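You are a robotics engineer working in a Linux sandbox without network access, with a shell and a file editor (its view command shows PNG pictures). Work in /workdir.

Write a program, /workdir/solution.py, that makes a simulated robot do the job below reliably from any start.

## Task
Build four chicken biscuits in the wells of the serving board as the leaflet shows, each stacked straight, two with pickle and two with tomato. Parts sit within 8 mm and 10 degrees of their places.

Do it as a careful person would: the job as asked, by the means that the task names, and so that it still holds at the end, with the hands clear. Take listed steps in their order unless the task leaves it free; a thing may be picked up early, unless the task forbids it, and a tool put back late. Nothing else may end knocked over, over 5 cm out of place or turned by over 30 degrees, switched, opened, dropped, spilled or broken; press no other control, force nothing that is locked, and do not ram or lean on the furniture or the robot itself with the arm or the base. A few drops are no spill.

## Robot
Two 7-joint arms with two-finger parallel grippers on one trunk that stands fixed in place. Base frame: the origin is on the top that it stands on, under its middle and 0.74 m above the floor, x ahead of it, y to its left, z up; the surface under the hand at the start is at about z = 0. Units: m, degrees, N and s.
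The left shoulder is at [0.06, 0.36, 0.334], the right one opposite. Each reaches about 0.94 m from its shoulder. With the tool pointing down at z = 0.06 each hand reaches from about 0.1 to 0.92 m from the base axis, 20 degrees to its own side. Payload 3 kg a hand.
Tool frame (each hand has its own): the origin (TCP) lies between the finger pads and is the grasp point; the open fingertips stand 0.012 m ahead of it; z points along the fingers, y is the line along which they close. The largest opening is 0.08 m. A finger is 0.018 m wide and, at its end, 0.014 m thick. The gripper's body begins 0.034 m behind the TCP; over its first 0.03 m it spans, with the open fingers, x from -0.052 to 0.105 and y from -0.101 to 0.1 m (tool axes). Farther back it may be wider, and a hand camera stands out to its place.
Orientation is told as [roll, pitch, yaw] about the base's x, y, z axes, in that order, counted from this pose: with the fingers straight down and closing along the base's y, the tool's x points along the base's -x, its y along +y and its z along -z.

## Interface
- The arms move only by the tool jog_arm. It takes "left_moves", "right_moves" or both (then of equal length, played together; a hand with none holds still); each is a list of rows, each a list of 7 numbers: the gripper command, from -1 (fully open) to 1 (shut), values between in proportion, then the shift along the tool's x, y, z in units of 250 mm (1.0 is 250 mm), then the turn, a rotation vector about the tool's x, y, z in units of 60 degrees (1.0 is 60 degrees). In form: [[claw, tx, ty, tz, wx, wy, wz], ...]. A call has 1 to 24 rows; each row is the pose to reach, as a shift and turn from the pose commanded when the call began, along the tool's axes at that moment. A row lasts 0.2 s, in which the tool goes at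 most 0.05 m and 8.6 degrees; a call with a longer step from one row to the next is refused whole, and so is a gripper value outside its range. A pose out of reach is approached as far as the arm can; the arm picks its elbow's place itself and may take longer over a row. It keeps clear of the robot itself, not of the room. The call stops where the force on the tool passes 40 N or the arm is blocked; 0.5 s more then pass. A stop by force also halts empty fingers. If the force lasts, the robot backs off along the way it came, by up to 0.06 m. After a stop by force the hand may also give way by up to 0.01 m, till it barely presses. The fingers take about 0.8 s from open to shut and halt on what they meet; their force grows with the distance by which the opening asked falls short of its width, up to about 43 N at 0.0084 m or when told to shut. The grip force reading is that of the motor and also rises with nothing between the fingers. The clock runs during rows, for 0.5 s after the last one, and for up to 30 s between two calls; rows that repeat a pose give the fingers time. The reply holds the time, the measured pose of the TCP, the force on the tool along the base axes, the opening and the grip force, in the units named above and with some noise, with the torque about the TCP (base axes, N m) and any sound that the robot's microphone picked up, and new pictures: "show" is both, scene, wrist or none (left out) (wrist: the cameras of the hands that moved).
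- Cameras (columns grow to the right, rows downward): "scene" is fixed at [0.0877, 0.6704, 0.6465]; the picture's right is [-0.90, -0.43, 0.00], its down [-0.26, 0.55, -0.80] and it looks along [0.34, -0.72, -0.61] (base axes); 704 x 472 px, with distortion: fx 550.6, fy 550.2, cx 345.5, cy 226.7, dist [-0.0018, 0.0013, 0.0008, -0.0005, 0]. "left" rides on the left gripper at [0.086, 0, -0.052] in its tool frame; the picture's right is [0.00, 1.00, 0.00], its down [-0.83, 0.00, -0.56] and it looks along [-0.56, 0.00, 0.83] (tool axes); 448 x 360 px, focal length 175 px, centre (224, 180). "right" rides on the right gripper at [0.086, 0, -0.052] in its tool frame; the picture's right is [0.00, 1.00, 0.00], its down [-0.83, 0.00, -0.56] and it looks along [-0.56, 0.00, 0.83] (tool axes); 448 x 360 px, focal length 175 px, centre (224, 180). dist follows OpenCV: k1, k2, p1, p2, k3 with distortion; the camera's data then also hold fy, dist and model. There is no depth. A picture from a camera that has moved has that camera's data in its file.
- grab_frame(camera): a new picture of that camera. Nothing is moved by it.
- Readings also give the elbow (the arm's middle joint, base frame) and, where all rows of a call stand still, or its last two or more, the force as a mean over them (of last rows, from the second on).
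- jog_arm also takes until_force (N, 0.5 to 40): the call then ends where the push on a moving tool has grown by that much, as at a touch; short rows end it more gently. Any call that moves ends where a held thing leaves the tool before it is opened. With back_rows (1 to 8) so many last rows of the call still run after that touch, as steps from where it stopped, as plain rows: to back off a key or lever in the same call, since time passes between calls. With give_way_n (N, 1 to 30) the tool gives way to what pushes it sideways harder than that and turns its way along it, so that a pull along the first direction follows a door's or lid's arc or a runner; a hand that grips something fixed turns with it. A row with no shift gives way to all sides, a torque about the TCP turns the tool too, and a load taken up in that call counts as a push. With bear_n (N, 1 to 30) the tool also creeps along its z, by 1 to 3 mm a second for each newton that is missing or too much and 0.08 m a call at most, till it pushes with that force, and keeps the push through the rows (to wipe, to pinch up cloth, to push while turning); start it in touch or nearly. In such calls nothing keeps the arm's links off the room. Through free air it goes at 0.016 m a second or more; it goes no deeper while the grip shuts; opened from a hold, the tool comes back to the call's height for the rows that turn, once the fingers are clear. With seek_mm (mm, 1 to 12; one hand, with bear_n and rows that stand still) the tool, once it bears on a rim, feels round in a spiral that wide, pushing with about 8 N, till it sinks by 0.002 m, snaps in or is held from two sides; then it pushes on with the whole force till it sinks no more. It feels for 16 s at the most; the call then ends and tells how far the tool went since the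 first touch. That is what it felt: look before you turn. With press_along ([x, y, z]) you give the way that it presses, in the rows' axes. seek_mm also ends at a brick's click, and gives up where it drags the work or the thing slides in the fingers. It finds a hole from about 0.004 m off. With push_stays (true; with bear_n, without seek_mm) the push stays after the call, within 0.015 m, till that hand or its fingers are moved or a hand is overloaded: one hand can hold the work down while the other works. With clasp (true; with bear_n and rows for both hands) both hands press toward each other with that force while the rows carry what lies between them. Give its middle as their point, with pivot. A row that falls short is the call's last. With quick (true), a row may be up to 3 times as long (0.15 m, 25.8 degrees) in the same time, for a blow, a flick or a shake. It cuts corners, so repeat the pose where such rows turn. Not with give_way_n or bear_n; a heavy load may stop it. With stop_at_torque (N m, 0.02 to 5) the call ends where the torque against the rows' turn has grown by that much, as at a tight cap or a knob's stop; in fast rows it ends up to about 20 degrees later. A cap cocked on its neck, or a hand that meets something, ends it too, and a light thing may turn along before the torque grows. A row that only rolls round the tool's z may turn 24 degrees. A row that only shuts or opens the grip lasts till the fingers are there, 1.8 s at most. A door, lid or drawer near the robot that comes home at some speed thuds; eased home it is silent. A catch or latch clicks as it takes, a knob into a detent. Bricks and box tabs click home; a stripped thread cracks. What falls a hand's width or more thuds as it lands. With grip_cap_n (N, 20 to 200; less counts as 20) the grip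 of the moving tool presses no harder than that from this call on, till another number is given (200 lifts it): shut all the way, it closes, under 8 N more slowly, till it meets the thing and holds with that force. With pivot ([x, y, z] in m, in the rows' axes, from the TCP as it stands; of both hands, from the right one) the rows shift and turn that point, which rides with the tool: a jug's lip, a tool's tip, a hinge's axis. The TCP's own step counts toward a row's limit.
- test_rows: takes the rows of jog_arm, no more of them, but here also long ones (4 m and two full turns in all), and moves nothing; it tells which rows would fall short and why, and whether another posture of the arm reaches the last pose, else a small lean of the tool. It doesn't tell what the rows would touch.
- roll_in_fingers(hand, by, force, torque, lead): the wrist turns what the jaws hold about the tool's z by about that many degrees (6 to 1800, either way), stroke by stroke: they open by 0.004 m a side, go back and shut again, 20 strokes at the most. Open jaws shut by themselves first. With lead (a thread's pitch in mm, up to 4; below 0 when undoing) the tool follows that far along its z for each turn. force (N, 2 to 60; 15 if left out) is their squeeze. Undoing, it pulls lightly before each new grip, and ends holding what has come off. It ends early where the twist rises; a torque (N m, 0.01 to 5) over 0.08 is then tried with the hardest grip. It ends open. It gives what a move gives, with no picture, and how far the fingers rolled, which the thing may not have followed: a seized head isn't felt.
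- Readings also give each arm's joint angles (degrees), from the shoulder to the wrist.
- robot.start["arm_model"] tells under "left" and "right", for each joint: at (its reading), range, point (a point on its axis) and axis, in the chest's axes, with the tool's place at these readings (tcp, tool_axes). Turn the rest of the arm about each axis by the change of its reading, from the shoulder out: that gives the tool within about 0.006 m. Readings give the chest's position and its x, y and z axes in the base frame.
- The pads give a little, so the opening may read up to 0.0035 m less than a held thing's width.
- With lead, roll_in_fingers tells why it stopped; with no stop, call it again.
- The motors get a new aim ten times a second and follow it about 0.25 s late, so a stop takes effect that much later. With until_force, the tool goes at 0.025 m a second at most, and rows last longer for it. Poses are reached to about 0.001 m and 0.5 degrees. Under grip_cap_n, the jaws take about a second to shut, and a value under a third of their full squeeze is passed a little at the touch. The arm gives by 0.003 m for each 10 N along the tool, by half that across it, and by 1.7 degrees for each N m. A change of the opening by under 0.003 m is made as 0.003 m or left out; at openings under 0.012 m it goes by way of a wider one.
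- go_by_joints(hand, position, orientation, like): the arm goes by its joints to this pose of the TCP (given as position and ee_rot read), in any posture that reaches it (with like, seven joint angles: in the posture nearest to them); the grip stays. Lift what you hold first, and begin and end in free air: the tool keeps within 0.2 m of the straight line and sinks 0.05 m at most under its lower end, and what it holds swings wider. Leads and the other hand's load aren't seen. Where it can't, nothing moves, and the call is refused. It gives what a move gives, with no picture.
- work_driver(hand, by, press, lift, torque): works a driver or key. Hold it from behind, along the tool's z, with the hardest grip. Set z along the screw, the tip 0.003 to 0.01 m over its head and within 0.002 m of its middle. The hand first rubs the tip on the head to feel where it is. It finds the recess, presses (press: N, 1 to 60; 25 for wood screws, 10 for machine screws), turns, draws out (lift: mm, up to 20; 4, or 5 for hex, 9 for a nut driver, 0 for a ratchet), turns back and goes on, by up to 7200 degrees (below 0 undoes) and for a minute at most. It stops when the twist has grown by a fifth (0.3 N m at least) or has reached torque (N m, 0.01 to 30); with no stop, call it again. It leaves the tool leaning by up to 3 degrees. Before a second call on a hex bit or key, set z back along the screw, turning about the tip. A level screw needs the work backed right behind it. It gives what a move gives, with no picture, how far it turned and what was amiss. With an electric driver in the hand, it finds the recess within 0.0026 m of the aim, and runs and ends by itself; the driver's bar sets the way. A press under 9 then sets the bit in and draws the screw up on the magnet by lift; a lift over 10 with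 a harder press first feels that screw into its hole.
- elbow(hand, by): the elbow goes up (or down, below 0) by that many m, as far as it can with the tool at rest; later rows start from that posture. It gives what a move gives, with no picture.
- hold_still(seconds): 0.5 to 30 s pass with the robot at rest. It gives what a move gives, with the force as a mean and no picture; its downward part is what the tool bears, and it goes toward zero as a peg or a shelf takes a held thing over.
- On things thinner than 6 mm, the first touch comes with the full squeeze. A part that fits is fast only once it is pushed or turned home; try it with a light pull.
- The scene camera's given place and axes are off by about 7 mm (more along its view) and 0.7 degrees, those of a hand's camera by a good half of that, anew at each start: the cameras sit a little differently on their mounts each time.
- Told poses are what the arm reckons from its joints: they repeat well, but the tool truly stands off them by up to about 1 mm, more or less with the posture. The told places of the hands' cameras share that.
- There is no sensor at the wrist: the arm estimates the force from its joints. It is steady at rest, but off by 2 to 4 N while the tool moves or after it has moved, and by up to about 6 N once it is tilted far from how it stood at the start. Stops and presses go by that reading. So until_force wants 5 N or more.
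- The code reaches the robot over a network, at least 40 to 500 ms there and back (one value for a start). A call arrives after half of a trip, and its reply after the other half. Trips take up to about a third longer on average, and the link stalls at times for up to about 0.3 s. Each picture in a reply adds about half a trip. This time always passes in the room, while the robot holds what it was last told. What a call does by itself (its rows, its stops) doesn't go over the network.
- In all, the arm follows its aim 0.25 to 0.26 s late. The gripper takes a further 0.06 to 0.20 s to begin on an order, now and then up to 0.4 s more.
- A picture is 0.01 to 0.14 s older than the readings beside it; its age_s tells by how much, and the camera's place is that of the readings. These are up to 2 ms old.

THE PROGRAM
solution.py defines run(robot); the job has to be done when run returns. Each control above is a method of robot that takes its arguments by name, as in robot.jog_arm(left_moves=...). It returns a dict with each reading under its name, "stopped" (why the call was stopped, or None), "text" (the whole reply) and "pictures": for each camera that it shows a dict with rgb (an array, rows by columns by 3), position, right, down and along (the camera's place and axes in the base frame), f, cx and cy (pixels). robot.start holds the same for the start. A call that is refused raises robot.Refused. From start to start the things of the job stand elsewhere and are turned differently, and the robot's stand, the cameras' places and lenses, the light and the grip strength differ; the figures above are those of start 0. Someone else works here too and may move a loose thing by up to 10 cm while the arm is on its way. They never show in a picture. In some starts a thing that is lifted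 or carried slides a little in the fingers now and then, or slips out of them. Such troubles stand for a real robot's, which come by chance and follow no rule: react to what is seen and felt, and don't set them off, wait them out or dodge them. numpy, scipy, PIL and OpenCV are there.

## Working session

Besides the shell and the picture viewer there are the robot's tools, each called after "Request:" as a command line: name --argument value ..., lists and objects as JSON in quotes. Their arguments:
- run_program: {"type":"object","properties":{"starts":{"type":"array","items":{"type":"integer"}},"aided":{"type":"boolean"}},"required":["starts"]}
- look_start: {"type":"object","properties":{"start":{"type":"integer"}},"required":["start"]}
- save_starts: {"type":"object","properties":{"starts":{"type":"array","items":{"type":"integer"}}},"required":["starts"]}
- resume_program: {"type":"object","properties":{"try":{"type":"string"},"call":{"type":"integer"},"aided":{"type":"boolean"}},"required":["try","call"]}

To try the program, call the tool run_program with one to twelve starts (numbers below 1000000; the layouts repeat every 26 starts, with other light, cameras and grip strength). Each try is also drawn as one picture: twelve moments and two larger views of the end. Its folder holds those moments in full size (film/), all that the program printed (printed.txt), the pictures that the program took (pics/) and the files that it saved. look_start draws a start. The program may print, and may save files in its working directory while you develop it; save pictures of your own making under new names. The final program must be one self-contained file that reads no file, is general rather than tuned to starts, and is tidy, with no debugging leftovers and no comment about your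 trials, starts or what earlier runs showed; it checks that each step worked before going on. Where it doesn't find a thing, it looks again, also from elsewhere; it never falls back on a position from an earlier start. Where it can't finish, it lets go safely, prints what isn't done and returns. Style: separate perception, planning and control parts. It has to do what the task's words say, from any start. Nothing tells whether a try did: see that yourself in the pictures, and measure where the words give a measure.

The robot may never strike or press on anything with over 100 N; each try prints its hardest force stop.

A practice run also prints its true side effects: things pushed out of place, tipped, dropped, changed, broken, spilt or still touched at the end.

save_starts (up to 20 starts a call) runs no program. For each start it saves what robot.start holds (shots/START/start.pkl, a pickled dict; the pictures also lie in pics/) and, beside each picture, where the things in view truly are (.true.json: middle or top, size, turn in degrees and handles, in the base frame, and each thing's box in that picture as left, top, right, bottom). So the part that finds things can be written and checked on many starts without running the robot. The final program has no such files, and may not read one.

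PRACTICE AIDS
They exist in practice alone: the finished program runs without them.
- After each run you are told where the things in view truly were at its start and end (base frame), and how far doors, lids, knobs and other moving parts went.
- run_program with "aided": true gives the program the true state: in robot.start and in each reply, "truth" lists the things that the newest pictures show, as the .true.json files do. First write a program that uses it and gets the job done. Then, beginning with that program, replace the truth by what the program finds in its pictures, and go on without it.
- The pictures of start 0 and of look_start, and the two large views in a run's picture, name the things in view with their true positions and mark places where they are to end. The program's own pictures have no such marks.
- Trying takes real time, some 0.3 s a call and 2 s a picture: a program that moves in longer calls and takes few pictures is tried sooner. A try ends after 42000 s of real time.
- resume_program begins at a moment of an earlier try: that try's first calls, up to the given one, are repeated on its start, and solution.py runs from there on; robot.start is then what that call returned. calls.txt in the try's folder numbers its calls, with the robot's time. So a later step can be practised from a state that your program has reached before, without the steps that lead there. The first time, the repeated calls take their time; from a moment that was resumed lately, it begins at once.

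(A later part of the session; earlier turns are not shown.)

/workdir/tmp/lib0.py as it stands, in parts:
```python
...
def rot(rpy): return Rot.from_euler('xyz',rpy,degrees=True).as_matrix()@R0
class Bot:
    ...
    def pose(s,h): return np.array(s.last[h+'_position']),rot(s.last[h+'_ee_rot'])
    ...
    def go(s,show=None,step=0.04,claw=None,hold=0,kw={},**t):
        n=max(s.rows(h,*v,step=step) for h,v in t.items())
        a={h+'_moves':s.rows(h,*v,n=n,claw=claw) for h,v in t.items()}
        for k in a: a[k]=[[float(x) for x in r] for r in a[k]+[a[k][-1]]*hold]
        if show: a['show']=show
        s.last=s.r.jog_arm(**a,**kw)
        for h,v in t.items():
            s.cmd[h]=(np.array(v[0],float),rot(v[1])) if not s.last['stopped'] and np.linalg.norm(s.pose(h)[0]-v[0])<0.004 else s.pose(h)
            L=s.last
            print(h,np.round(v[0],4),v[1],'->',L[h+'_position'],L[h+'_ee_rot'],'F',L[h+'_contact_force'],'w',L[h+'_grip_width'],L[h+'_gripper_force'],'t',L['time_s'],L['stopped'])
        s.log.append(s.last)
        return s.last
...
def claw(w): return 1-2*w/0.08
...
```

```bash
cd /workdir && cat runs/006_start0/printed.txt | cut -c1-200
```

```text
left [0.36 0.28 0.25] [0, 0, 0] -> [0.3611, 0.2799, 0.2506] [0.0, 0.0, 0.0] F [-1.3, -0.4, 0.0] w 0.08 0.0 t 3.0 None
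right [ 0.36 -0.28  0.25] [0, 0, 0] -> [0.3598, -0.2806, 0.2497] [-0.1, 0.2, -0.1] F [1.2, -1.0, 0.7] w 0.08 0.1 t 3.0 None
tomato
right [ 0.374 -0.346  0.1  ] [0, 0, 0] -> [0.3736, -0.3464, 0.0997] [0.1, 0.3, 0.0] F [-0.2, 1.3, 0.6] w 0.0601 0.0 t 4.8 None
right [ 0.374  -0.346   0.0265] [0, 0, 0] -> [0.3742, -0.3459, 0.0263] [0.0, 0.2, -0.1] F [0.3, 0.6, 3.0] w 0.0601 0.1 t 6.4 None
right [ 0.374  -0.346   0.0165] [0, 0, 0] -> [0.3739, -0.3462, 0.0163] [0.0, 0.2, -0.1] F [0.8, 0.0, 3.0] w 0.0601 0.1 t 8.0 None
  ask 0.0475 w 0.048 F 0.2 [0.7, -0.2, 3.2] [0.3738, -0.3462, 0.0163] 9.3 None None
  ask 0.0475 w 0.048 F 0.1 [0.8, 0.0, 3.1] [0.3738, -0.3462, 0.0163] 10.5 None None
   truth tomato slice [0.374, -0.346, 0.008] [0.048, 0.048, 0.008] 0 107.0
right [ 0.374  -0.346   0.0465] [0, 0, 0] -> [0.3735, -0.3465, 0.0461] [0.0, 0.2, -0.1] F [-0.6, 1.5, -1.3] w 0.048 0.2 t 12.1 None
   truth tomato slice [0.374, -0.346, 0.008] [0.048, 0.048, 0.008] 0 107.0
  ask 0.0600 w 0.0601 F 0.1 [-0.5, 1.4, -1.2] [0.3735, -0.3465, 0.046] 14.0 None None
right [ 0.374  -0.346   0.0265] [0, 0, 0] -> [0.3742, -0.3461, 0.026] [0.0, 0.2, -0.1] F [-1.8, -0.5, 2.5] w 0.0601 0.0 t 14.9 None
right [ 0.374  -0.346   0.0165] [0, 0, 0] -> [0.3741, -0.3463, 0.0165] [0.0, 0.2, -0.1] F [-0.4, 0.6, 1.7] w 0.0601 0.1 t 16.5 None
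  ask 0.0470 w 0.0471 F 0.5 [-0.5, 0.8, 1.8] [0.3741, -0.3463, 0.0165] 17.8 None None
  ask 0.0470 w 0.0471 F 0.2 [-0.5, 0.5, 2.0] [0.3741, -0.3463, 0.0165] 19.0 None None
   truth tomato slice [0.374, -0.346, 0.008] [0.048, 0.048, 0.008] 0 107.0
right [ 0.374  -0.346   0.0465] [0, 0, 0] -> [0.3736, -0.3465, 0.0461] [0.0, 0.2, -0.1] F [0.1, 0.7, 0.2] w 0.0471 0.6 t 20.6 None
   truth tomato slice [0.373, -0.347, 0.038] [0.048, 0.048, 0.008] 0 107.0
right [ 0.374 -0.346  0.017] [0, 0, 0] -> [0.374, -0.3465, 0.0164] [0.0, 0.2, -0.1] F [-0.4, 0.6, 2.1] w 0.0471 0.5 t 22.3 None
  ask 0.0600 w 0.0601 F 0.1 [-0.5, 0.8, 2.1] [0.3739, -0.3465, 0.0164] 24.1 None None
right [ 0.374  -0.346   0.0265] [0, 0, 0] -> [0.374, -0.3465, 0.0263] [0.0, 0.1, -0.1] F [0.6, 0.0, -0.5] w 0.0601 0.1 t 25.0 None
right [ 0.374  -0.346   0.0165] [0, 0, 0] -> [0.3739, -0.3465, 0.0164] [0.0, 0.2, -0.1] F [-0.5, -0.4, 2.2] w 0.0601 0.0 t 26.5 None
  ask 0.0465 w 0.0465 F 1.2 [-0.4, -0.3, 2.0] [0.3739, -0.3466, 0.0164] 27.8 stopped in row 1 (right hand): the held thing left the tool; the commanded pose is now the measured one None
  ask 0.0465 w 0.0465 F 1.3 [-0.5, -0.4, 2.3] [0.3739, -0.3465, 0.0164] 28.9 None None
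   truth tomato slice [0.374, -0.347, 0.008] [0.048, 0.048, 0.008] 0 107.0
right [ 0.374  -0.346   0.0465] [0, 0, 0] -> [0.374, -0.3464, 0.0468] [0.0, 0.2, -0.1] F [-1.0, 0.9, -0.5] w 0.0465 0.8 t 30.6 None
   truth tomato slice [0.374, -0.347, 0.038] [0.048, 0.048, 0.008] 0 107.0
right [ 0.374 -0.346  0.017] [0, 0, 0] -> [0.3739, -0.3466, 0.0166] [0.0, 0.2, -0.1] F [-0.4, 0.0, 1.5] w 0.0465 1.1 t 32.3 None
  ask 0.0600 w 0.0605 F 0.1 [-0.3, 0.2, 2.0] [0.3739, -0.3466, 0.0166] 34.0 None None
right [ 0.374 -0.346  0.1  ] [0, 0, 0] -> [0.3742, -0.3466, 0.1] [0.0, 0.1, -0.1] F [0.4, -0.2, -0.6] w 0.0605 0.1 t 35.4 None
tomato
right [ 0.304 -0.348  0.1  ] [0, 0, 0] -> [0.3177, -0.3482, 0.0999] [0.1, 0.0, -0.1] F [1.1, 0.7, 2.5] w 0.0605 0.1 t 39.1 None
right [ 0.304 -0.348  0.028] [0, 0, 0] -> [0.3172, -0.348, 0.0277] [0.0, 0.1, -0.1] F [-0.7, 0.4, 2.0] w 0.0605 0.0 t 40.8 None
right [ 0.304 -0.348  0.018] [0, 0, 0] -> [0.3171, -0.3481, 0.0175] [0.1, 0.1, -0.1] F [-0.2, 0.8, 2.3] w 0.0605 0.0 t 42.1 None
  ask 0.0475 w 0.0474 F 0.0 [-0.1, 0.4, 2.3] [0.3171, -0.348, 0.0175] 43.2 None None
  ask 0.0475 w 0.0474 F 0.0 [-0.1, 0.5, 2.1] [0.3171, -0.348, 0.0175] 44.4 None None
   truth tomato slice [0.304, -0.348, 0.008] [0.048, 0.048, 0.008] 0 40.0
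right [ 0.304 -0.348  0.048] [0, 0, 0] -> [0.3169, -0.3481, 0.048] [0.1, 0.1, -0.1] F [-0.3, 0.8, -0.4] w 0.0474 0.1 t 46.0 None
   truth tomato slice [0.304, -0.348, 0.008] [0.048, 0.048, 0.008] 0 40.0
  ask 0.0600 w 0.0605 F 0.1 [-0.2, 0.7, -0.2] [0.3169, -0.3481, 0.0479] 48.1 None None
right [ 0.304 -0.348  0.028] [0, 0, 0] -> [0.3174, -0.349, 0.0278] [0.1, 0.1, -0.2] F [-0.8, 1.2, 2.4] w 0.0605 0.0 t 49.3 None
right [ 0.304 -0.348  0.018] [0, 0, 0] -> [0.3171, -0.3486, 0.0181] [0.1, 0.1, -0.1] F [-0.3, 0.8, 2.3] w 0.0605 0.2 t 50.6 None
  ask 0.0470 w 0.0474 F 0.0 [-0.2, 1.0, 2.4] [0.3171, -0.3486, 0.018] 51.8 None None
  ask 0.0470 w 0.0474 F 0.0 [-0.2, 1.0, 2.1] [0.3171, -0.3486, 0.0181] 52.9 None None
   truth tomato slice [0.304, -0.348, 0.008] [0.048, 0.048, 0.008] 0 40.0
right [ 0.304 -0.348  0.048] [0, 0, 0] -> [0.3172, -0.3486, 0.0479] [0.1, 0.1, -0.1] F [0.2, 0.6, -1.0] w 0.0474 0.3 t 54.6 None
   truth tomato slice [0.304, -0.348, 0.008] [0.048, 0.048, 0.008] 0 40.0
  ask 0.0600 w 0.0605 F 0.0 [0.2, 0.5, -1.0] [0.3173, -0.3486, 0.0478] 56.4 None None
right [ 0.304 -0.348  0.028] [0, 0, 0] -> [0.3173, -0.3483, 0.0276] [0.1, 0.1, -0.1] F [0.4, 0.7, 1.4] w 0.0605 0.0 t 57.6 None
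right [ 0.304 -0.348  0.018] [0, 0, 0] -> [0.317, -0.3483, 0.0178] [0.1, 0.1, -0.1] F [0.1, 0.9, 2.7] w 0.0605 0.1 t 58.9 None
  ask 0.0465 w 0.0465 F 0.0 [0.3, 1.1, 2.6] [0.317, -0.3484, 0.0178] 60.1 None None
  ask 0.0465 w 0.0465 F 0.0 [0.2, 1.1, 2.8] [0.317, -0.3484, 0.0177] 61.2 None None
   truth tomato slice [0.304, -0.349, 0.008] [0.048, 0.048, 0.008] 0 40.0
right [ 0.304 -0.348  0.048] [0, 0, 0] -> [0.3169, -0.3478, 0.0475] [0.1, 0.1, -0.1] F [-0.9, -0.1, -0.5] w 0.0465 0.1 t 62.9 None
   truth tomato slice [0.304, -0.349, 0.008] [0.048, 0.048, 0.008] 0 40.0
  ask 0.0600 w 0.0605 F 0.0 [-0.8, -0.2, -0.3] [0.3169, -0.3478, 0.0474] 64.8 None None
right [ 0.304 -0.348  0.1  ] [0, 0, 0] -> [0.3176, -0.3487, 0.1002] [0.1, 0.1, -0.1] F [-0.5, 0.2, -1.0] w 0.0605 0.1 t 65.9 None
pickle
right [ 0.444 -0.345  0.1  ] [0, 0, 0] -> [0.4576, -0.346, 0.0994] [0.1, 0.4, -0.1] F [-1.8, 1.1, 0.8] w 0.0542 0.1 t 67.4 None
right [ 0.444  -0.345   0.0265] [0, 0, 0] -> [0.4575, -0.3456, 0.026] [0.1, 0.2, -0.1] F [0.5, 1.6, 1.2] w 0.0542 0.1 t 69.1 None
right [ 0.444  -0.345   0.0165] [0, 0, 0] -> [0.4572, -0.3455, 0.0161] [0.1, 0.1, -0.1] F [-0.2, 0.5, 2.1] w 0.0542 0.0 t 70.7 None
  ask 0.0410 w 0.0415 F 0.1 [-0.5, 0.8, 2.1] [0.4571, -0.3454, 0.016] 71.8 None None
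  ask 0.0410 w 0.0415 F 0.0 [-0.2, 0.6, 2.3] [0.4571, -0.3454, 0.016] 73.0 None None
   truth pickle slice [0.444, -0.345, 0.008] [0.042, 0.042, 0.008] 0 174.0
right [ 0.444  -0.345   0.0465] [0, 0, 0] -> [0.4573, -0.3456, 0.0458] [0.1, 0.1, -0.1] F [0.1, 1.6, 0.4] w 0.0415 0.1 t 74.6 None
   truth pickle slice [0.444, -0.345, 0.008] [0.042, 0.042, 0.008] 0 174.0
  ask 0.0540 w 0.0542 F 0.1 [0.1, 1.6, 0.3] [0.4573, -0.3456, 0.0458] 76.5 None None
right [ 0.444  -0.345   0.0265] [0, 0, 0] -> [0.4576, -0.3452, 0.0251] [0.1, 0.2, -0.2] F [0.4, 0.9, 2.7] w 0.0542 0.1 t 77.4 None
right [ 0.444  -0.345   0.0165] [0, 0, 0] -> [0.457, -0.3456, 0.0162] [0.1, 0.1, -0.1] F [-0.1, -0.1, 2.7] w 0.0542 0.0 t 79.0 None
  ask 0.0400 w 0.0403 F 0.0 [0.1, 0.0, 2.5] [0.457, -0.3455, 0.0161] 80.1 None None
  ask 0.0400 w 0.0403 F 0.0 [0.0, -0.2, 2.6] [0.457, -0.3455, 0.0161] 81.3 None None
   truth pickle slice [0.444, -0.346, 0.008] [0.042, 0.042, 0.008] 0 174.0
right [ 0.444  -0.345   0.0465] [0, 0, 0] -> [0.457, -0.3459, 0.0459] [0.1, 0.1, -0.1] F [0.4, 1.9, -1.3] w 0.0403 0.1 t 82.9 None
   truth pickle slice [0.444, -0.346, 0.008] [0.042, 0.042, 0.008] 0 174.0
  ask 0.0540 w 0.0542 F 0.0 [0.5, 1.8, -1.3] [0.457, -0.3458, 0.0458] 84.8 None None
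right [ 0.444  -0.345   0.0265] [0, 0, 0] -> [0.4571, -0.3458, 0.0263] [0.1, 0.1, -0.2] F [-0.4, 1.3, 1.1] w 0.0542 0.0 t 85.7 None
right [ 0.444  -0.345   0.0165] [0, 0, 0] -> [0.4571, -0.3456, 0.0166] [0.1, 0.1, -0.1] F [-0.7, -0.4, 2.7] w 0.0542 0.1 t 87.3 None
  ask 0.0390 w 0.04 F 0.1 [-0.6, 0.8, 2.9] [0.4572, -0.3455, 0.0157] 89.5 None None
  ask 0.0390 w 0.0394 F 0.8 [-0.7, 0.7, 2.9] [0.4572, -0.3455, 0.0157] 91.2 None None
   truth pickle slice [0.444, -0.346, 0.008] [0.042, 0.042, 0.008] 0 174.0
right [ 0.444  -0.345   0.0465] [0, 0, 0] -> [0.4568, -0.3453, 0.0462] [0.1, 0.1, -0.1] F [-0.3, 1.1, -1.0] w 0.0394 0.4 t 92.8 None
   truth pickle slice [0.443, -0.346, 0.038] [0.042, 0.042, 0.008] 0 174.0
right [ 0.444 -0.345  0.017] [0, 0, 0] -> [0.4573, -0.3457, 0.0161] [0.1, 0.1, -0.1] F [-0.4, 0.3, 1.7] w 0.0394 0.9 t 94.5 None
  ask 0.0540 w 0.0542 F 0.0 [-0.4, 0.6, 1.9] [0.4573, -0.3457, 0.0161] 96.3 None None
right [ 0.444 -0.345  0.1  ] [0, 0, 0] -> [0.457, -0.3455, 0.0998] [0.1, 0.1, -0.1] F [0.3, 0.4, -0.7] w 0.0542 0.0 t 97.6 None
pickle
right [ 0.234 -0.35   0.1  ] [0, 0, 0] -> [0.3173, -0.3486, 0.1001] [0.0, 0.1, -0.1] F [1.0, -0.1, 1.7] w 0.0542 0.1 t 99.4 None
right [ 0.234 -0.35   0.028] [0, 0, 0] -> [0.3179, -0.349, 0.0276] [0.1, 0.1, -0.1] F [0.1, 0.4, 2.0] w 0.0542 0.2 t 101.0 None
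right [ 0.234 -0.35   0.018] [0, 0, 0] -> [0.3174, -0.3488, 0.0175] [0.1, 0.1, -0.1] F [-0.5, 0.6, 2.7] w 0.0542 0.1 t 102.4 None
  ask 0.0410 w 0.0425 F 5.2 [-0.4, 0.3, 2.6] [0.3174, -0.3489, 0.0175] 103.7 None None
  ask 0.0410 w 0.0425 F 5.5 [-0.5, 0.5, 3.0] [0.3174, -0.3489, 0.0175] 104.9 None None
   truth pickle slice [0.234, -0.35, 0.008] [0.042, 0.042, 0.008] 0 -27.0
right [ 0.234 -0.35   0.048] [0, 0, 0] -> [0.3175, -0.3489, 0.048] [0.1, 0.1, -0.1] F [-0.7, 0.4, -1.8] w 0.0425 5.2 t 106.5 None
   truth pickle slice [0.234, -0.35, 0.008] [0.042, 0.042, 0.008] 0 -27.0
  ask 0.0540 w 0.0536 F 0.0 [-0.6, 0.3, -1.6] [0.3175, -0.3489, 0.048] 108.4 None None
right [ 0.234 -0.35   0.028] [0, 0, 0] -> [0.3177, -0.349, 0.0275] [0.1, 0.1, -0.1] F [1.0, 1.1, 3.0] w 0.0536 0.0 t 109.7 None
right [ 0.234 -0.35   0.018] [0, 0, 0] -> [0.3172, -0.349, 0.018] [0.1, 0.1, -0.1] F [-0.4, 0.2, 1.6] w 0.0536 0.1 t 111.1 None
  ask 0.0400 w 0.0415 F 8.7 [-0.4, 0.3, 2.3] [0.3172, -0.349, 0.018] 112.4 None None
  ask 0.0400 w 0.0415 F 7.8 [-0.5, 0.2, 1.8] [0.3172, -0.349, 0.018] 113.6 None None
   truth pickle slice [0.234, -0.35, 0.008] [0.042, 0.042, 0.008] 0 -27.0
right [ 0.234 -0.35   0.048] [0, 0, 0] -> [0.3179, -0.3488, 0.0475] [0.1, 0.1, -0.1] F [-0.5, 1.2, -1.5] w 0.0415 7.7 t 115.2 None
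   truth pickle slice [0.234, -0.35, 0.008] [0.042, 0.042, 0.008] 0 -27.0
  ask 0.0540 w 0.0542 F 0.1 [-0.4, 1.0, -1.5] [0.3179, -0.3488, 0.0475] 117.1 None None
right [ 0.234 -0.35   0.028] [0, 0, 0] -> [0.3171, -0.3493, 0.0279] [0.0, 0.1, -0.1] F [0.8, 0.7, 2.2] w 0.0542 0.1 t 118.2 None
right [ 0.234 -0.35   0.018] [0, 0, 0] -> [0.3176, -0.3494, 0.0179] [0.0, 0.1, -0.1] F [-0.8, -0.1, 2.1] w 0.0542 0.1 t 119.6 None
  ask 0.0390 w 0.0412 F 8.4 [-0.6, 0.3, 2.3] [0.3175, -0.3493, 0.0179] 120.9 None None
  ask 0.0390 w 0.0412 F 8.3 [-0.6, 0.4, 2.5] [0.3175, -0.3493, 0.0179] 122.1 None None
   truth pickle slice [0.234, -0.35, 0.008] [0.042, 0.042, 0.008] 0 -27.0
right [ 0.234 -0.35   0.048] [0, 0, 0] -> [0.3174, -0.3487, 0.0479] [0.0, 0.1, -0.1] F [-0.3, 0.7, -1.4] w 0.0412 8.3 t 123.7 None
   truth pickle slice [0.234, -0.35, 0.008] [0.042, 0.042, 0.008] 0 -27.0
  ask 0.0540 w 0.0542 F 0.1 [-0.4, 0.7, -1.3] [0.3173, -0.3487, 0.0478] 125.6 None None
right [ 0.234 -0.35   0.1  ] [0, 0, 0] -> [0.3177, -0.3493, 0.1002] [0.0, 0.1, -0.1] F [0.0, 0.0, -0.7] w 0.0542 0.0 t 126.8 None
```

```bash
cd /workdir && ls . tmp runs && python - <<'EOF'
import pickle
L=pickle.load(open('runs/006_start0/log.pkl','rb'))
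for l in L:
    if abs(l['time_s']-39.1)<0.06 or abs(l['time_s']-27.8)<0.06 or abs(l['time_s']-89.5)<0.06: print(l['text'],'\n', [k for k in l if k not in L[0]],'\n')
EOF
python - <<'EOF'
import re
s=open('/workdir/tmp/lib0.py').read()
s=s.replace("s.cmd[h]=(np.array(v[0],float),rot(v[1])) if not s.last['stopped'] else s.pose(h)","s.cmd[h]=(np.array(v[0],float),rot(v[1])) if not s.last['stopped'] and np.linalg.norm(s.pose(h)[0]-v[0])<0.004 else s.pose(h)")
open('/workdir/tmp/lib0.py','w').write(s)
EOF
cat tmp/lib0.py > solution.py && cat >> solution.py <<'EOF'
def run(robot):
    b=Bot(robot)
    b.go(left=([0.36,0.28,0.25],[0,0,0]),right=([0.36,-0.28,0.25],[0,0,0]))
    h='right'
    for name,xy,D,z,ks in [('tomato',(0.374,-0.346),0.048,0.0168,[3,4,5,1.5,2]),
                           ('pickle',(0.444,-0.345),0.042,0.0168,[5,6,7,3,4])]:
        print(name)
        b.go(**{h:([*xy,0.10],[0,0,0])},claw=claw(D+0.012))
        b.go(**{h:([*xy,z+0.01],[0,0,0])},step=0.02)
        b.go(**{h:([*xy,z],[0,0,0])},step=0.005,hold=1)
        for k in ks:
            for rep in range(5):
                out=[]
                t0=b.last['time_s']
                for w,n in ((D-k/1000,1),(D-k/1000,3),(D+0.008,1)):
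                    L=b.last=robot.jog_arm(right_moves=[[claw(w),0,0,0,0,0,0]]*n)
                    out.append('w %.4f F %4.1f dt %.1f %s'%(L['right_grip_width'],L['right_gripper_force'],L['time_s']-t0,'STOP' if L['stopped'] else '    ')); t0=L['time_s']
                print('ask %.4f |'%(D-k/1000),' | '.join(out))
        b.claw[h]=claw(D+0.012); b.cmd[h]=b.pose(h)
        b.go(**{h:([*xy,0.10],[0,0,0])})
EOF
```

```text
.:
pics
runs
shots
solution.py
start0
tmp

runs:
003_start9
004_start0
005_start0
006_start0

tmp:
a.png
lib0.py
m0.png
m1.png
m2.png
mont.py
time_s: 27.8
left_position: [0.3609, 0.2797, 0.2504]
left_ee_rot: [0.0, 0.0, 0.0]
left_contact_force: [-1.2, -0.4, 0.2]
left_mean force: [-1.18, -0.4, 0.18]
left_wrist_torque: [-0.07, -0.16, 0.07]
left_grip_width: 0.08
left_gripper_force: 0.1
left_joint angles: [16.3, -37.5, -1.5, 166.5, -1.2, 51.0, 15.9]
left_elbow: [-0.0608, 0.3979, 0.6349]
right_position: [0.3739, -0.3466, 0.0164]
right_ee_rot: [0.0, 0.2, -0.1]
right_contact_force: [-0.4, -0.3, 2.0]
right_mean force: [-0.4, -0.27, 2.2]
right_wrist_torque: [-0.03, -0.15, 0.06]
right_grip_width: 0.0465
right_gripper_force: 1.2
right_joint angles: [2.1, 16.9, -1.2, 167.0, -5.7, -3.7, 6.7]
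right_elbow: [0.2309, -0.3549, 0.6119]
right joints allow a turn about the tool's z of: [170.0, -270.0]
chest position: [-0.0, -0.0, 0.3341]
chest axes: [[1.0, 0.0, 0.0], [0.0, 1.0, 0.0], [0.0, 0.0, 1.0]]
stopped in row 1 (right hand): the held thing left the tool; the commanded pose is now the measured one 
 ['left_mean force', 'right_mean force', 'stopped in row 1 (right hand)'] 

time_s: 39.1
left_position: [0.3608, 0.2795, 0.2504]
left_ee_rot: [0.0, 0.0, 0.0]
left_contact_force: [-0.4, -0.2, 0.7]
left_wrist_torque: [0.05, -0.11, 0.02]
left_grip_width: 0.08
left_gripper_force: 0.1
left_joint angles: [16.3, -37.5, -1.5, 166.5, -1.1, 51.1, 15.9]
left_elbow: [-0.0608, 0.3979, 0.6349]
right_position: [0.3177, -0.3482, 0.0999]
right_ee_rot: [0.1, 0.0, -0.1]
right_contact_force: [1.1, 0.7, 2.5]
right_wrist_torque: [-0.08, 0.13, 0.14]
right_grip_width: 0.0605
right_gripper_force: 0.1
right_joint angles: [-55.1, -52.9, 87.5, 173.7, 82.8, 53.5, -47.2]
right_elbow: [-0.0149, -0.108, 0.528]
right hand out of reach, approached as far as the arm can: row 2 (row 2: the arm would meet the robot's body; short by 0.013 m and 0.0 degrees)
right joints allow a turn about the tool's z of: [110.0, -160.0]
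chest position: [-0.0, -0.0, 0.3341]
chest axes: [[1.0, 0.0, 0.0], [0.0, 1.0, 0.0], [0.0, 0.0, 1.0]] 
 ['right hand out of reach, approached as far as the arm can'] 

time_s: 89.5
left_position: [0.3609, 0.2797, 0.2504]
left_ee_rot: [0.0, 0.0, 0.0]
left_contact_force: [-0.6, -0.8, 0.5]
left_mean force: [-0.65, -0.74, 0.48]
left_wrist_torque: [0.18, -0.15, 0.06]
left_grip_width: 0.08
left_gripper_force: 0.1
left_joint angles: [16.3, -37.5, -1.5, 166.5, -1.1, 51.0, 15.9]
left_elbow: [-0.0608, 0.3979, 0.6349]
right_position: [0.4572, -0.3455, 0.0157]
right_ee_rot: [0.1, 0.1, -0.1]
right_contact_force: [-0.6, 0.8, 2.9]
right_mean force: [-0.79, 0.59, 2.94]
right_wrist_torque: [0.11, -0.01, -0.01]
right_grip_width: 0.04
right_gripper_force: 0.1
right_joint angles: [-96.8, -58.3, 115.7, 145.0, 90.0, 50.2, -54.2]
right_elbow: [0.168, -0.0829, 0.4699]
right joints allow a turn about the tool's z of: [170.0, -150.0]
chest position: [-0.0, -0.0, 0.3341]
chest axes: [[1.0, 0.0, 0.0], [0.0, 1.0, 0.0], [0.0, 0.0, 1.0]] 
 ['left_mean force', 'right_mean force'] 
```

Request:
run_program --starts '[0]' --aided true

```text
start 0: the program ran to its end; ended at 202 s after 159 calls; force stops 0; side effects: slider tomato2 broken; slider pickle3 broken; picture: runs/007_start0/film.png
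truly, at the start (base frame, m): serving board middle [0.322, -0.05, 0.009], turned -82.0 degrees; biscuit base middle [0.202, 0.161, 0.012], turned -95.0 degrees; fried chicken round middle [0.232, -0.25, 0.013], turned -58.0 degrees; pickle slice middle [0.234, -0.35, 0.008], turned -27.0 degrees; biscuit crown middle [0.211, 0.261, 0.015], turned -2.0 degrees; biscuit base middle [0.272, 0.155, 0.012], turned -28.0 degrees; fried chicken round middle [0.302, -0.248, 0.013], turned 9.0 degrees; tomato slice middle [0.304, -0.348, 0.008], turned 40.0 degrees; biscuit crown middle [0.281, 0.254, 0.015], turned 65.0 degrees; biscuit base middle [0.341, 0.148, 0.012], turned 39.0 degrees; fried chicken round middle [0.372, -0.246, 0.013], turned 76.0 degrees; tomato slice middle [0.374, -0.346, 0.008], turned 107.0 degrees; biscuit crown middle [0.35, 0.248, 0.015], turned 132.0 degrees; biscuit base middle [0.411, 0.142, 0.012], turned 106.0 degrees; fried chicken round middle [0.442, -0.245, 0.013], turned 143.0 degrees; pickle slice middle [0.444, -0.345, 0.008], turned 174.0 degrees
truly, at the end (base frame, m): serving board middle [0.322, -0.05, 0.009], turned -82.0 degrees; biscuit base middle [0.202, 0.161, 0.012], turned -95.0 degrees; fried chicken round middle [0.232, -0.25, 0.013], turned -58.0 degrees; pickle slice middle [0.234, -0.35, 0.008], turned -27.0 degrees; biscuit crown middle [0.211, 0.261, 0.015], turned -2.0 degrees; biscuit base middle [0.272, 0.155, 0.012], turned -28.0 degrees; fried chicken round middle [0.302, -0.248, 0.013], turned 9.0 degrees; tomato slice middle [0.304, -0.348, 0.008], turned 40.0 degrees; biscuit crown middle [0.281, 0.254, 0.015], turned 65.0 degrees; biscuit base middle [0.341, 0.148, 0.012], turned 39.0 degrees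; fried chicken round middle [0.372, -0.246, 0.013], turned 76.0 degrees; tomato slice middle [0.373, -0.346, 0.008], turned 101.0 degrees; biscuit crown middle [0.35, 0.248, 0.015], turned 132.0 degrees; biscuit base middle [0.411, 0.142, 0.012], turned 106.0 degrees; fried chicken round middle [0.442, -0.245, 0.013], turned 143.0 degrees; pickle slice middle [0.444, -0.345, 0.008], turned 171.0 degrees
  3.0 dt 1.3      | w 0.0499 F  0.1 dt 1.2     
ask 0.0370 | w 0.0372 F  1.4 dt 1.1      | w 0.0375 F  1.9 dt 1.3      | w 0.0502 F  0.1 dt 1.2     
ask 0.0370 | w 0.0372 F  2.2 dt 1.7 STOP | w 0.0372 F  2.3 dt 1.4      | w 0.0502 F  0.1 dt 1.1     
ask 0.0370 | w 0.0375 F  1.7 dt 1.2      | w 0.0375 F  1.6 dt 1.3      | w 0.0496 F  0.0 dt 1.3     
ask 0.0360 | w 0.0360 F  2.0 dt 1.2      | w 0.0363 F  2.5 dt 1.3      | w 0.0502 F  0.0 dt 1.2     
ask 0.0360 | w 0.0366 F  2.4 dt 1.1      | w 0.0366 F  2.1 dt 1.4      | w 0.0496 F  0.0 dt 1.1     
ask 0.0360 | w 0.0363 F  2.3 dt 1.3      | w 0.0363 F  2.6 dt 1.4      | w 0.0502 F  0.0 dt 1.3     
ask 0.0360 | w 0.0357 F  0.5 dt 1.6 STOP | w 0.0363 F  2.4 dt 1.4      | w 0.0502 F  0.1 dt 1.3     
ask 0.0360 | w 0.0360 F  2.0 dt 1.9 STOP | w 0.0363 F  2.0 dt 1.3      | w 0.0502 F  0.1 dt 1.2     
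ask 0.0350 | w 0.0357 F  2.5 dt 1.1      | w 0.0357 F  1.9 dt 1.3      | w 0.0499 F  0.0 dt 1.2     
ask 0.0350 | w 0.0357 F  2.3 dt 1.1      | w 0.0357 F  2.5 dt 1.4      | w 0.0496 F  0.1 dt 1.3     
ask 0.0350 | w 0.0347 F  6.1 dt 1.2      | w 0.0350 F  0.1 dt 0.6 STOP | w 0.0502 F  0.1 dt 1.3     
ask 0.0350 | w 0.0353 F  0.6 dt 1.2      | w 0.0353 F  0.9 dt 1.3      | w 0.0502 F  0.1 dt 1.1     
ask 0.0350 | w 0.0279 F  9.8 dt 1.4 STOP | w 0.0353 F  0.6 dt 1.4      | w 0.0502 F  0.1 dt 1.3     
ask 0.0390 | w 0.0391 F  0.0 dt 1.2      | w 0.0391 F  0.0 dt 1.3      | w 0.0502 F  0.0 dt 1.2     
ask 0.0390 | w 0.0391 F  0.0 dt 1.1      | w 0.0391 F  0.0 dt 1.3      | w 0.0502 F  0.1 dt 1.2     
ask 0.0390 | w 0.0391 F  0.0 dt 1.1      | w 0.0391 F  0.0 dt 1.4      | w 0.0502 F  0.0 dt 1.1     
ask 0.0390 | w 0.0391 F  0.1 dt 1.2      | w 0.0391 F  0.0 dt 1.3      | w 0.0502 F  0.0 dt 1.2     
ask 0.0390 | w 0.0391 F  0.1 dt 1.1      | w 0.0391 F  0.0 dt 1.3      | w 0.0502 F  0.2 dt 1.2     
ask 0.0380 | w 0.0381 F  0.1 dt 1.3      | w 0.0381 F  0.1 dt 1.4      | w 0.0502 F  0.1 dt 1.1     
ask 0.0380 | w 0.0381 F  0.1 dt 1.3      | w 0.0381 F  0.1 dt 1.4      | w 0.0502 F  0.1 dt 1.1     
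ask 0.0380 | w 0.0381 F  0.1 dt 1.2      | w 0.0381 F  0.2 dt 1.3      | w 0.0502 F  0.0 dt 1.2     
ask 0.0380 | w 0.0381 F  0.1 dt 1.1      | w 0.0381 F  0.0 dt 1.4      | w 0.0502 F  0.1 dt 1.1     
ask 0.0380 | w 0.0381 F  0.0 dt 1.1      | w 0.0381 F  0.1 dt 1.4      | w 0.0502 F  0.0 dt 1.1     
right [ 0.444 -0.345  0.1  ] [0, 0, 0] -> [0.4435, -0.3449, 0.101] [0.0, 0.0, -0.1] F [1.7, 0.2, -0.6] w 0.0542 0.1 t 202.1 None
```

```bash
cd /workdir && cat $(ls -d runs/* | tail -1)/printed.txt | cut -c1-140
```

```text
left [0.36 0.28 0.25] [0, 0, 0] -> [0.3603, 0.2797, 0.2496] [0.0, 0.0, 0.0] F [-0.9, -0.1, 0.0] w 0.08 0.0 t 3.0 None
right [ 0.36 -0.28  0.25] [0, 0, 0] -> [0.36, -0.2808, 0.2494] [-0.1, 0.2, -0.1] F [1.3, -0.8, 1.4] w 0.08 0.1 t 3.0 None
tomato
right [ 0.374 -0.346  0.1  ] [0, 0, 0] -> [0.3736, -0.3462, 0.1003] [0.1, 0.2, 0.0] F [-0.1, 1.3, 1.0] w 0.0601 0.1 t 4.8 None
right [ 0.374  -0.346   0.0268] [0, 0, 0] -> [0.3741, -0.346, 0.0268] [0.0, 0.2, -0.1] F [0.1, -0.1, 2.4] w 0.0601 0.1 t 6.3 None
right [ 0.374  -0.346   0.0168] [0, 0, 0] -> [0.3737, -0.3462, 0.0168] [0.0, 0.2, -0.1] F [-0.7, 0.9, 1.8] w 0.0601 0.1 t 7.7 None
ask 0.0450 | w 0.0456 F  2.7 dt 1.1      | w 0.0456 F  1.9 dt 1.3      | w 0.0564 F  0.1 dt 1.2     
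ask 0.0450 | w 0.0450 F  2.7 dt 1.5 STOP | w 0.0450 F  2.5 dt 1.4      | w 0.0561 F  0.1 dt 1.1     
ask 0.0450 | w 0.0456 F  1.9 dt 1.2      | w 0.0456 F  1.8 dt 1.3      | w 0.0555 F  0.0 dt 1.2     
ask 0.0450 | w 0.0450 F  2.6 dt 1.1      | w 0.0453 F  2.6 dt 1.3      | w 0.0561 F  0.1 dt 1.2     
ask 0.0450 | w 0.0437 F  2.7 dt 1.5 STOP | w 0.0450 F  0.1 dt 1.3      | w 0.0561 F  0.0 dt 1.2     
ask 0.0440 | w 0.0440 F  0.1 dt 1.1      | w 0.0440 F  0.1 dt 1.4      | w 0.0561 F  0.1 dt 1.1     
ask 0.0440 | w 0.0440 F  0.2 dt 1.2      | w 0.0440 F  0.0 dt 1.3      | w 0.0561 F  0.1 dt 1.2     
ask 0.0440 | w 0.0440 F  0.1 dt 1.1      | w 0.0440 F  0.0 dt 1.3      | w 0.0561 F  0.1 dt 1.2     
ask 0.0440 | w 0.0440 F  0.1 dt 1.1      | w 0.0440 F  0.1 dt 1.4      | w 0.0561 F  0.1 dt 1.1     
ask 0.0440 | w 0.0440 F  0.0 dt 1.2      | w 0.0440 F  0.1 dt 1.3      | w 0.0561 F  0.0 dt 1.4     
ask 0.0430 | w 0.0431 F  0.1 dt 1.1      | w 0.0431 F  0.1 dt 1.3      | w 0.0561 F  0.1 dt 1.2     
ask 0.0430 | w 0.0431 F  0.0 dt 1.3      | w 0.0431 F  0.1 dt 1.4      | w 0.0561 F  0.0 dt 1.1     
ask 0.0430 | w 0.0431 F  0.1 dt 1.2      | w 0.0431 F  0.0 dt 1.3      | w 0.0561 F  0.1 dt 1.1     
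ask 0.0430 | w 0.0431 F  0.1 dt 1.6      | w 0.0431 F  0.1 dt 1.3      | w 0.0561 F  0.1 dt 1.2     
ask 0.0430 | w 0.0431 F  0.2 dt 1.1      | w 0.0431 F  0.1 dt 1.4      | w 0.0561 F  0.1 dt 1.3     
ask 0.0465 | w 0.0459 F  0.0 dt 1.2      | w 0.0459 F  0.1 dt 1.3      | w 0.0561 F  0.0 dt 1.2     
ask 0.0465 | w 0.0459 F  0.0 dt 1.1      | w 0.0459 F  0.1 dt 1.3      | w 0.0561 F  0.1 dt 1.2     
ask 0.0465 | w 0.0459 F  0.0 dt 1.1      | w 0.0459 F  0.1 dt 1.4      | w 0.0561 F  0.0 dt 1.1     
ask 0.0465 | w 0.0459 F  0.1 dt 1.2      | w 0.0459 F  0.0 dt 1.3      | w 0.0561 F  0.1 dt 1.2     
ask 0.0465 | w 0.0459 F  0.0 dt 1.3      | w 0.0459 F  0.0 dt 1.4      | w 0.0561 F  0.0 dt 1.1     
ask 0.0460 | w 0.0459 F  0.0 dt 1.1      | w 0.0459 F  0.0 dt 1.4      | w 0.0561 F  0.1 dt 1.1     
ask 0.0460 | w 0.0459 F  0.0 dt 1.1      | w 0.0459 F  0.0 dt 1.4      | w 0.0561 F  0.2 dt 1.1     
ask 0.0460 | w 0.0459 F  0.0 dt 1.2      | w 0.0459 F  0.2 dt 1.3      | w 0.0561 F  0.1 dt 1.2     
ask 0.0460 | w 0.0459 F  0.1 dt 1.1      | w 0.0459 F  0.0 dt 1.4      | w 0.0561 F  0.0 dt 1.1     
ask 0.0460 | w 0.0459 F  0.0 dt 1.1      | w 0.0459 F  0.1 dt 1.4      | w 0.0561 F  0.1 dt 1.1     
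right [ 0.374 -0.346  0.1  ] [0, 0, 0] -> [0.374, -0.3458, 0.1006] [0.0, 0.1, -0.1] F [1.1, 0.8, 0.3] w 0.0601 0.0 t 101.8 None
pickle
right [ 0.444 -0.345  0.1  ] [0, 0, 0] -> [0.4443, -0.3453, 0.1] [0.0, 0.4, -0.1] F [-1.7, 0.5, 0.7] w 0.0539 0.1 t 102.9 None
right [ 0.444  -0.345   0.0268] [0, 0, 0] -> [0.4443, -0.3449, 0.0267] [0.0, 0.2, -0.1] F [0.4, 1.0, 1.5] w 0.0539 0.2 t 104.5 None
right [ 0.444  -0.345   0.0168] [0, 0, 0] -> [0.4444, -0.3448, 0.017] [0.0, 0.2, -0.1] F [0.1, 0.8, 1.5] w 0.0539 0.0 t 105.8 None
ask 0.0370 | w 0.0375 F  1.5 dt 1.4      | w 0.0375 F  1.8 dt 1.3      | w 0.0505 F  0.1 dt 1.4     
ask 0.0370 | w 0.0360 F  2.8 dt 1.8 STOP | w 0.0360 F  3.0 dt 1.3      | w 0.0499 F  0.1 dt 1.2     
ask 0.0370 | w 0.0372 F  1.4 dt 1.1      | w 0.0375 F  1.9 dt 1.3      | w 0.0502 F  0.1 dt 1.2     
ask 0.0370 | w 0.0372 F  2.2 dt 1.7 STOP | w 0.0372 F  2.3 dt 1.4      | w 0.0502 F  0.1 dt 1.1     
ask 0.0370 | w 0.0375 F  1.7 dt 1.2      | w 0.0375 F  1.6 dt 1.3      | w 0.0496 F  0.0 dt 1.3     
ask 0.0360 | w 0.0360 F  2.0 dt 1.2      | w 0.0363 F  2.5 dt 1.3      | w 0.0502 F  0.0 dt 1.2     
ask 0.0360 | w 0.0366 F  2.4 dt 1.1      | w 0.0366 F  2.1 dt 1.4      | w 0.0496 F  0.0 dt 1.1     
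ask 0.0360 | w 0.0363 F  2.3 dt 1.3      | w 0.0363 F  2.6 dt 1.4      | w 0.0502 F  0.0 dt 1.3     
ask 0.0360 | w 0.0357 F  0.5 dt 1.6 STOP | w 0.0363 F  2.4 dt 1.4      | w 0.0502 F  0.1 dt 1.3     
ask 0.0360 | w 0.0360 F  2.0 dt 1.9 STOP | w 0.0363 F  2.0 dt 1.3      | w 0.0502 F  0.1 dt 1.2     
ask 0.0350 | w 0.0357 F  2.5 dt 1.1      | w 0.0357 F  1.9 dt 1.3      | w 0.0499 F  0.0 dt 1.2     
ask 0.0350 | w 0.0357 F  2.3 dt 1.1      | w 0.0357 F  2.5 dt 1.4      | w 0.0496 F  0.1 dt 1.3     
ask 0.0350 | w 0.0347 F  6.1 dt 1.2      | w 0.0350 F  0.1 dt 0.6 STOP | w 0.0502 F  0.1 dt 1.3     
ask 0.0350 | w 0.0353 F  0.6 dt 1.2      | w 0.0353 F  0.9 dt 1.3      | w 0.0502 F  0.1 dt 1.1     
ask 0.0350 | w 0.0279 F  9.8 dt 1.4 STOP | w 0.0353 F  0.6 dt 1.4      | w 0.0502 F  0.1 dt 1.3     
ask 0.0390 | w 0.0391 F  0.0 dt 1.2      | w 0.0391 F  0.0 dt 1.3      | w 0.0502 F  0.0 dt 1.2     
ask 0.0390 | w 0.0391 F  0.0 dt 1.1      | w 0.0391 F  0.0 dt 1.3      | w 0.0502 F  0.1 dt 1.2     
ask 0.0390 | w 0.0391 F  0.0 dt 1.1      | w 0.0391 F  0.0 dt 1.4      | w 0.0502 F  0.0 dt 1.1     
ask 0.0390 | w 0.0391 F  0.1 dt 1.2      | w 0.0391 F  0.0 dt 1.3      | w 0.0502 F  0.0 dt 1.2     
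ask 0.0390 | w 0.0391 F  0.1 dt 1.1      | w 0.0391 F  0.0 dt 1.3      | w 0.0502 F  0.2 dt 1.2     
ask 0.0380 | w 0.0381 F  0.1 dt 1.3      | w 0.0381 F  0.1 dt 1.4      | w 0.0502 F  0.1 dt 1.1     
ask 0.0380 | w 0.0381 F  0.1 dt 1.3      | w 0.0381 F  0.1 dt 1.4      | w 0.0502 F  0.1 dt 1.1     
ask 0.0380 | w 0.0381 F  0.1 dt 1.2      | w 0.0381 F  0.2 dt 1.3      | w 0.0502 F  0.0 dt 1.2     
ask 0.0380 | w 0.0381 F  0.1 dt 1.1      | w 0.0381 F  0.0 dt 1.4      | w 0.0502 F  0.1 dt 1.1     
ask 0.0380 | w 0.0381 F  0.0 dt 1.1      | w 0.0381 F  0.1 dt 1.4      | w 0.0502 F  0.0 dt 1.1     
right [ 0.444 -0.345  0.1  ] [0, 0, 0] -> [0.4435, -0.3449, 0.101] [0.0, 0.0, -0.1] F [1.7, 0.2, -0.6] w 0.0542 0.1 t 202.1 None
```

```bash
cd /workdir && cat tmp/lib0.py > solution.py && cat >> solution.py <<'EOF'
def run(robot):
    b=Bot(robot)
    b.go(left=([0.40,0.28,0.25],[0,0,0]),right=([0.38,-0.25,0.28],[0,0,0]),show='both')
    h='right'; T=b.last['truth']
    for name,D,z in [('tomato',0.048,0.0168),('pickle',0.042,0.0168)]:
        xy=max([t['centre'][:2] for t in T if name in t['name']])
        print(name,xy)
        b.go(**{h:([*xy,0.06],[0,0,0])},claw=claw(D+0.012))
        b.go(**{h:([*xy,z+0.01],[0,0,0])},step=0.02)
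        b.go(**{h:([*xy,z],[0,0,0])},step=0.005,hold=1)
        e=0 if name=='tomato' else 0.5
        for mode,k in [('direct',1+e),('moving',1+e),('two',1+e),('moving',2+e),('two',2+e),('direct',2+e),('moving',3+e)]:
            out=[]
            for rep in range(6):
                t0=b.last['time_s']; w=D-k/1000
                if mode=='direct': rows=[[claw(w),0,0,0,0,0,0]]
                if mode=='moving': rows=[[claw(w),0.0004*s/0.25,0,0,0,0,0] for s in (1,-1,1,0)]
                if mode=='two': rows=[[claw(w+0.0035),0,0,0,0,0,0],[claw(w),0,0,0,0,0,0]]
                L=robot.jog_arm(right_moves=rows)
                out.append('%.1f/%.1f/%.1f%s'%(1000*(L['right_grip_width']-w),L['right_gripper_force'],L['time_s']-t0,'S' if L['stopped'] else ' '))
                b.last=robot.jog_arm(right_moves=[[claw(D+0.010),0,0,0,0,0,0]])
            print('%-7s k=%.1f |'%(mode,k),' | '.join(out))
        b.claw[h]=claw(D+0.010); b.cmd[h]=b.pose(h)
        b.go(**{h:([*xy,0.06],[0,0,0])})
EOF
```

```text
(no output)
```

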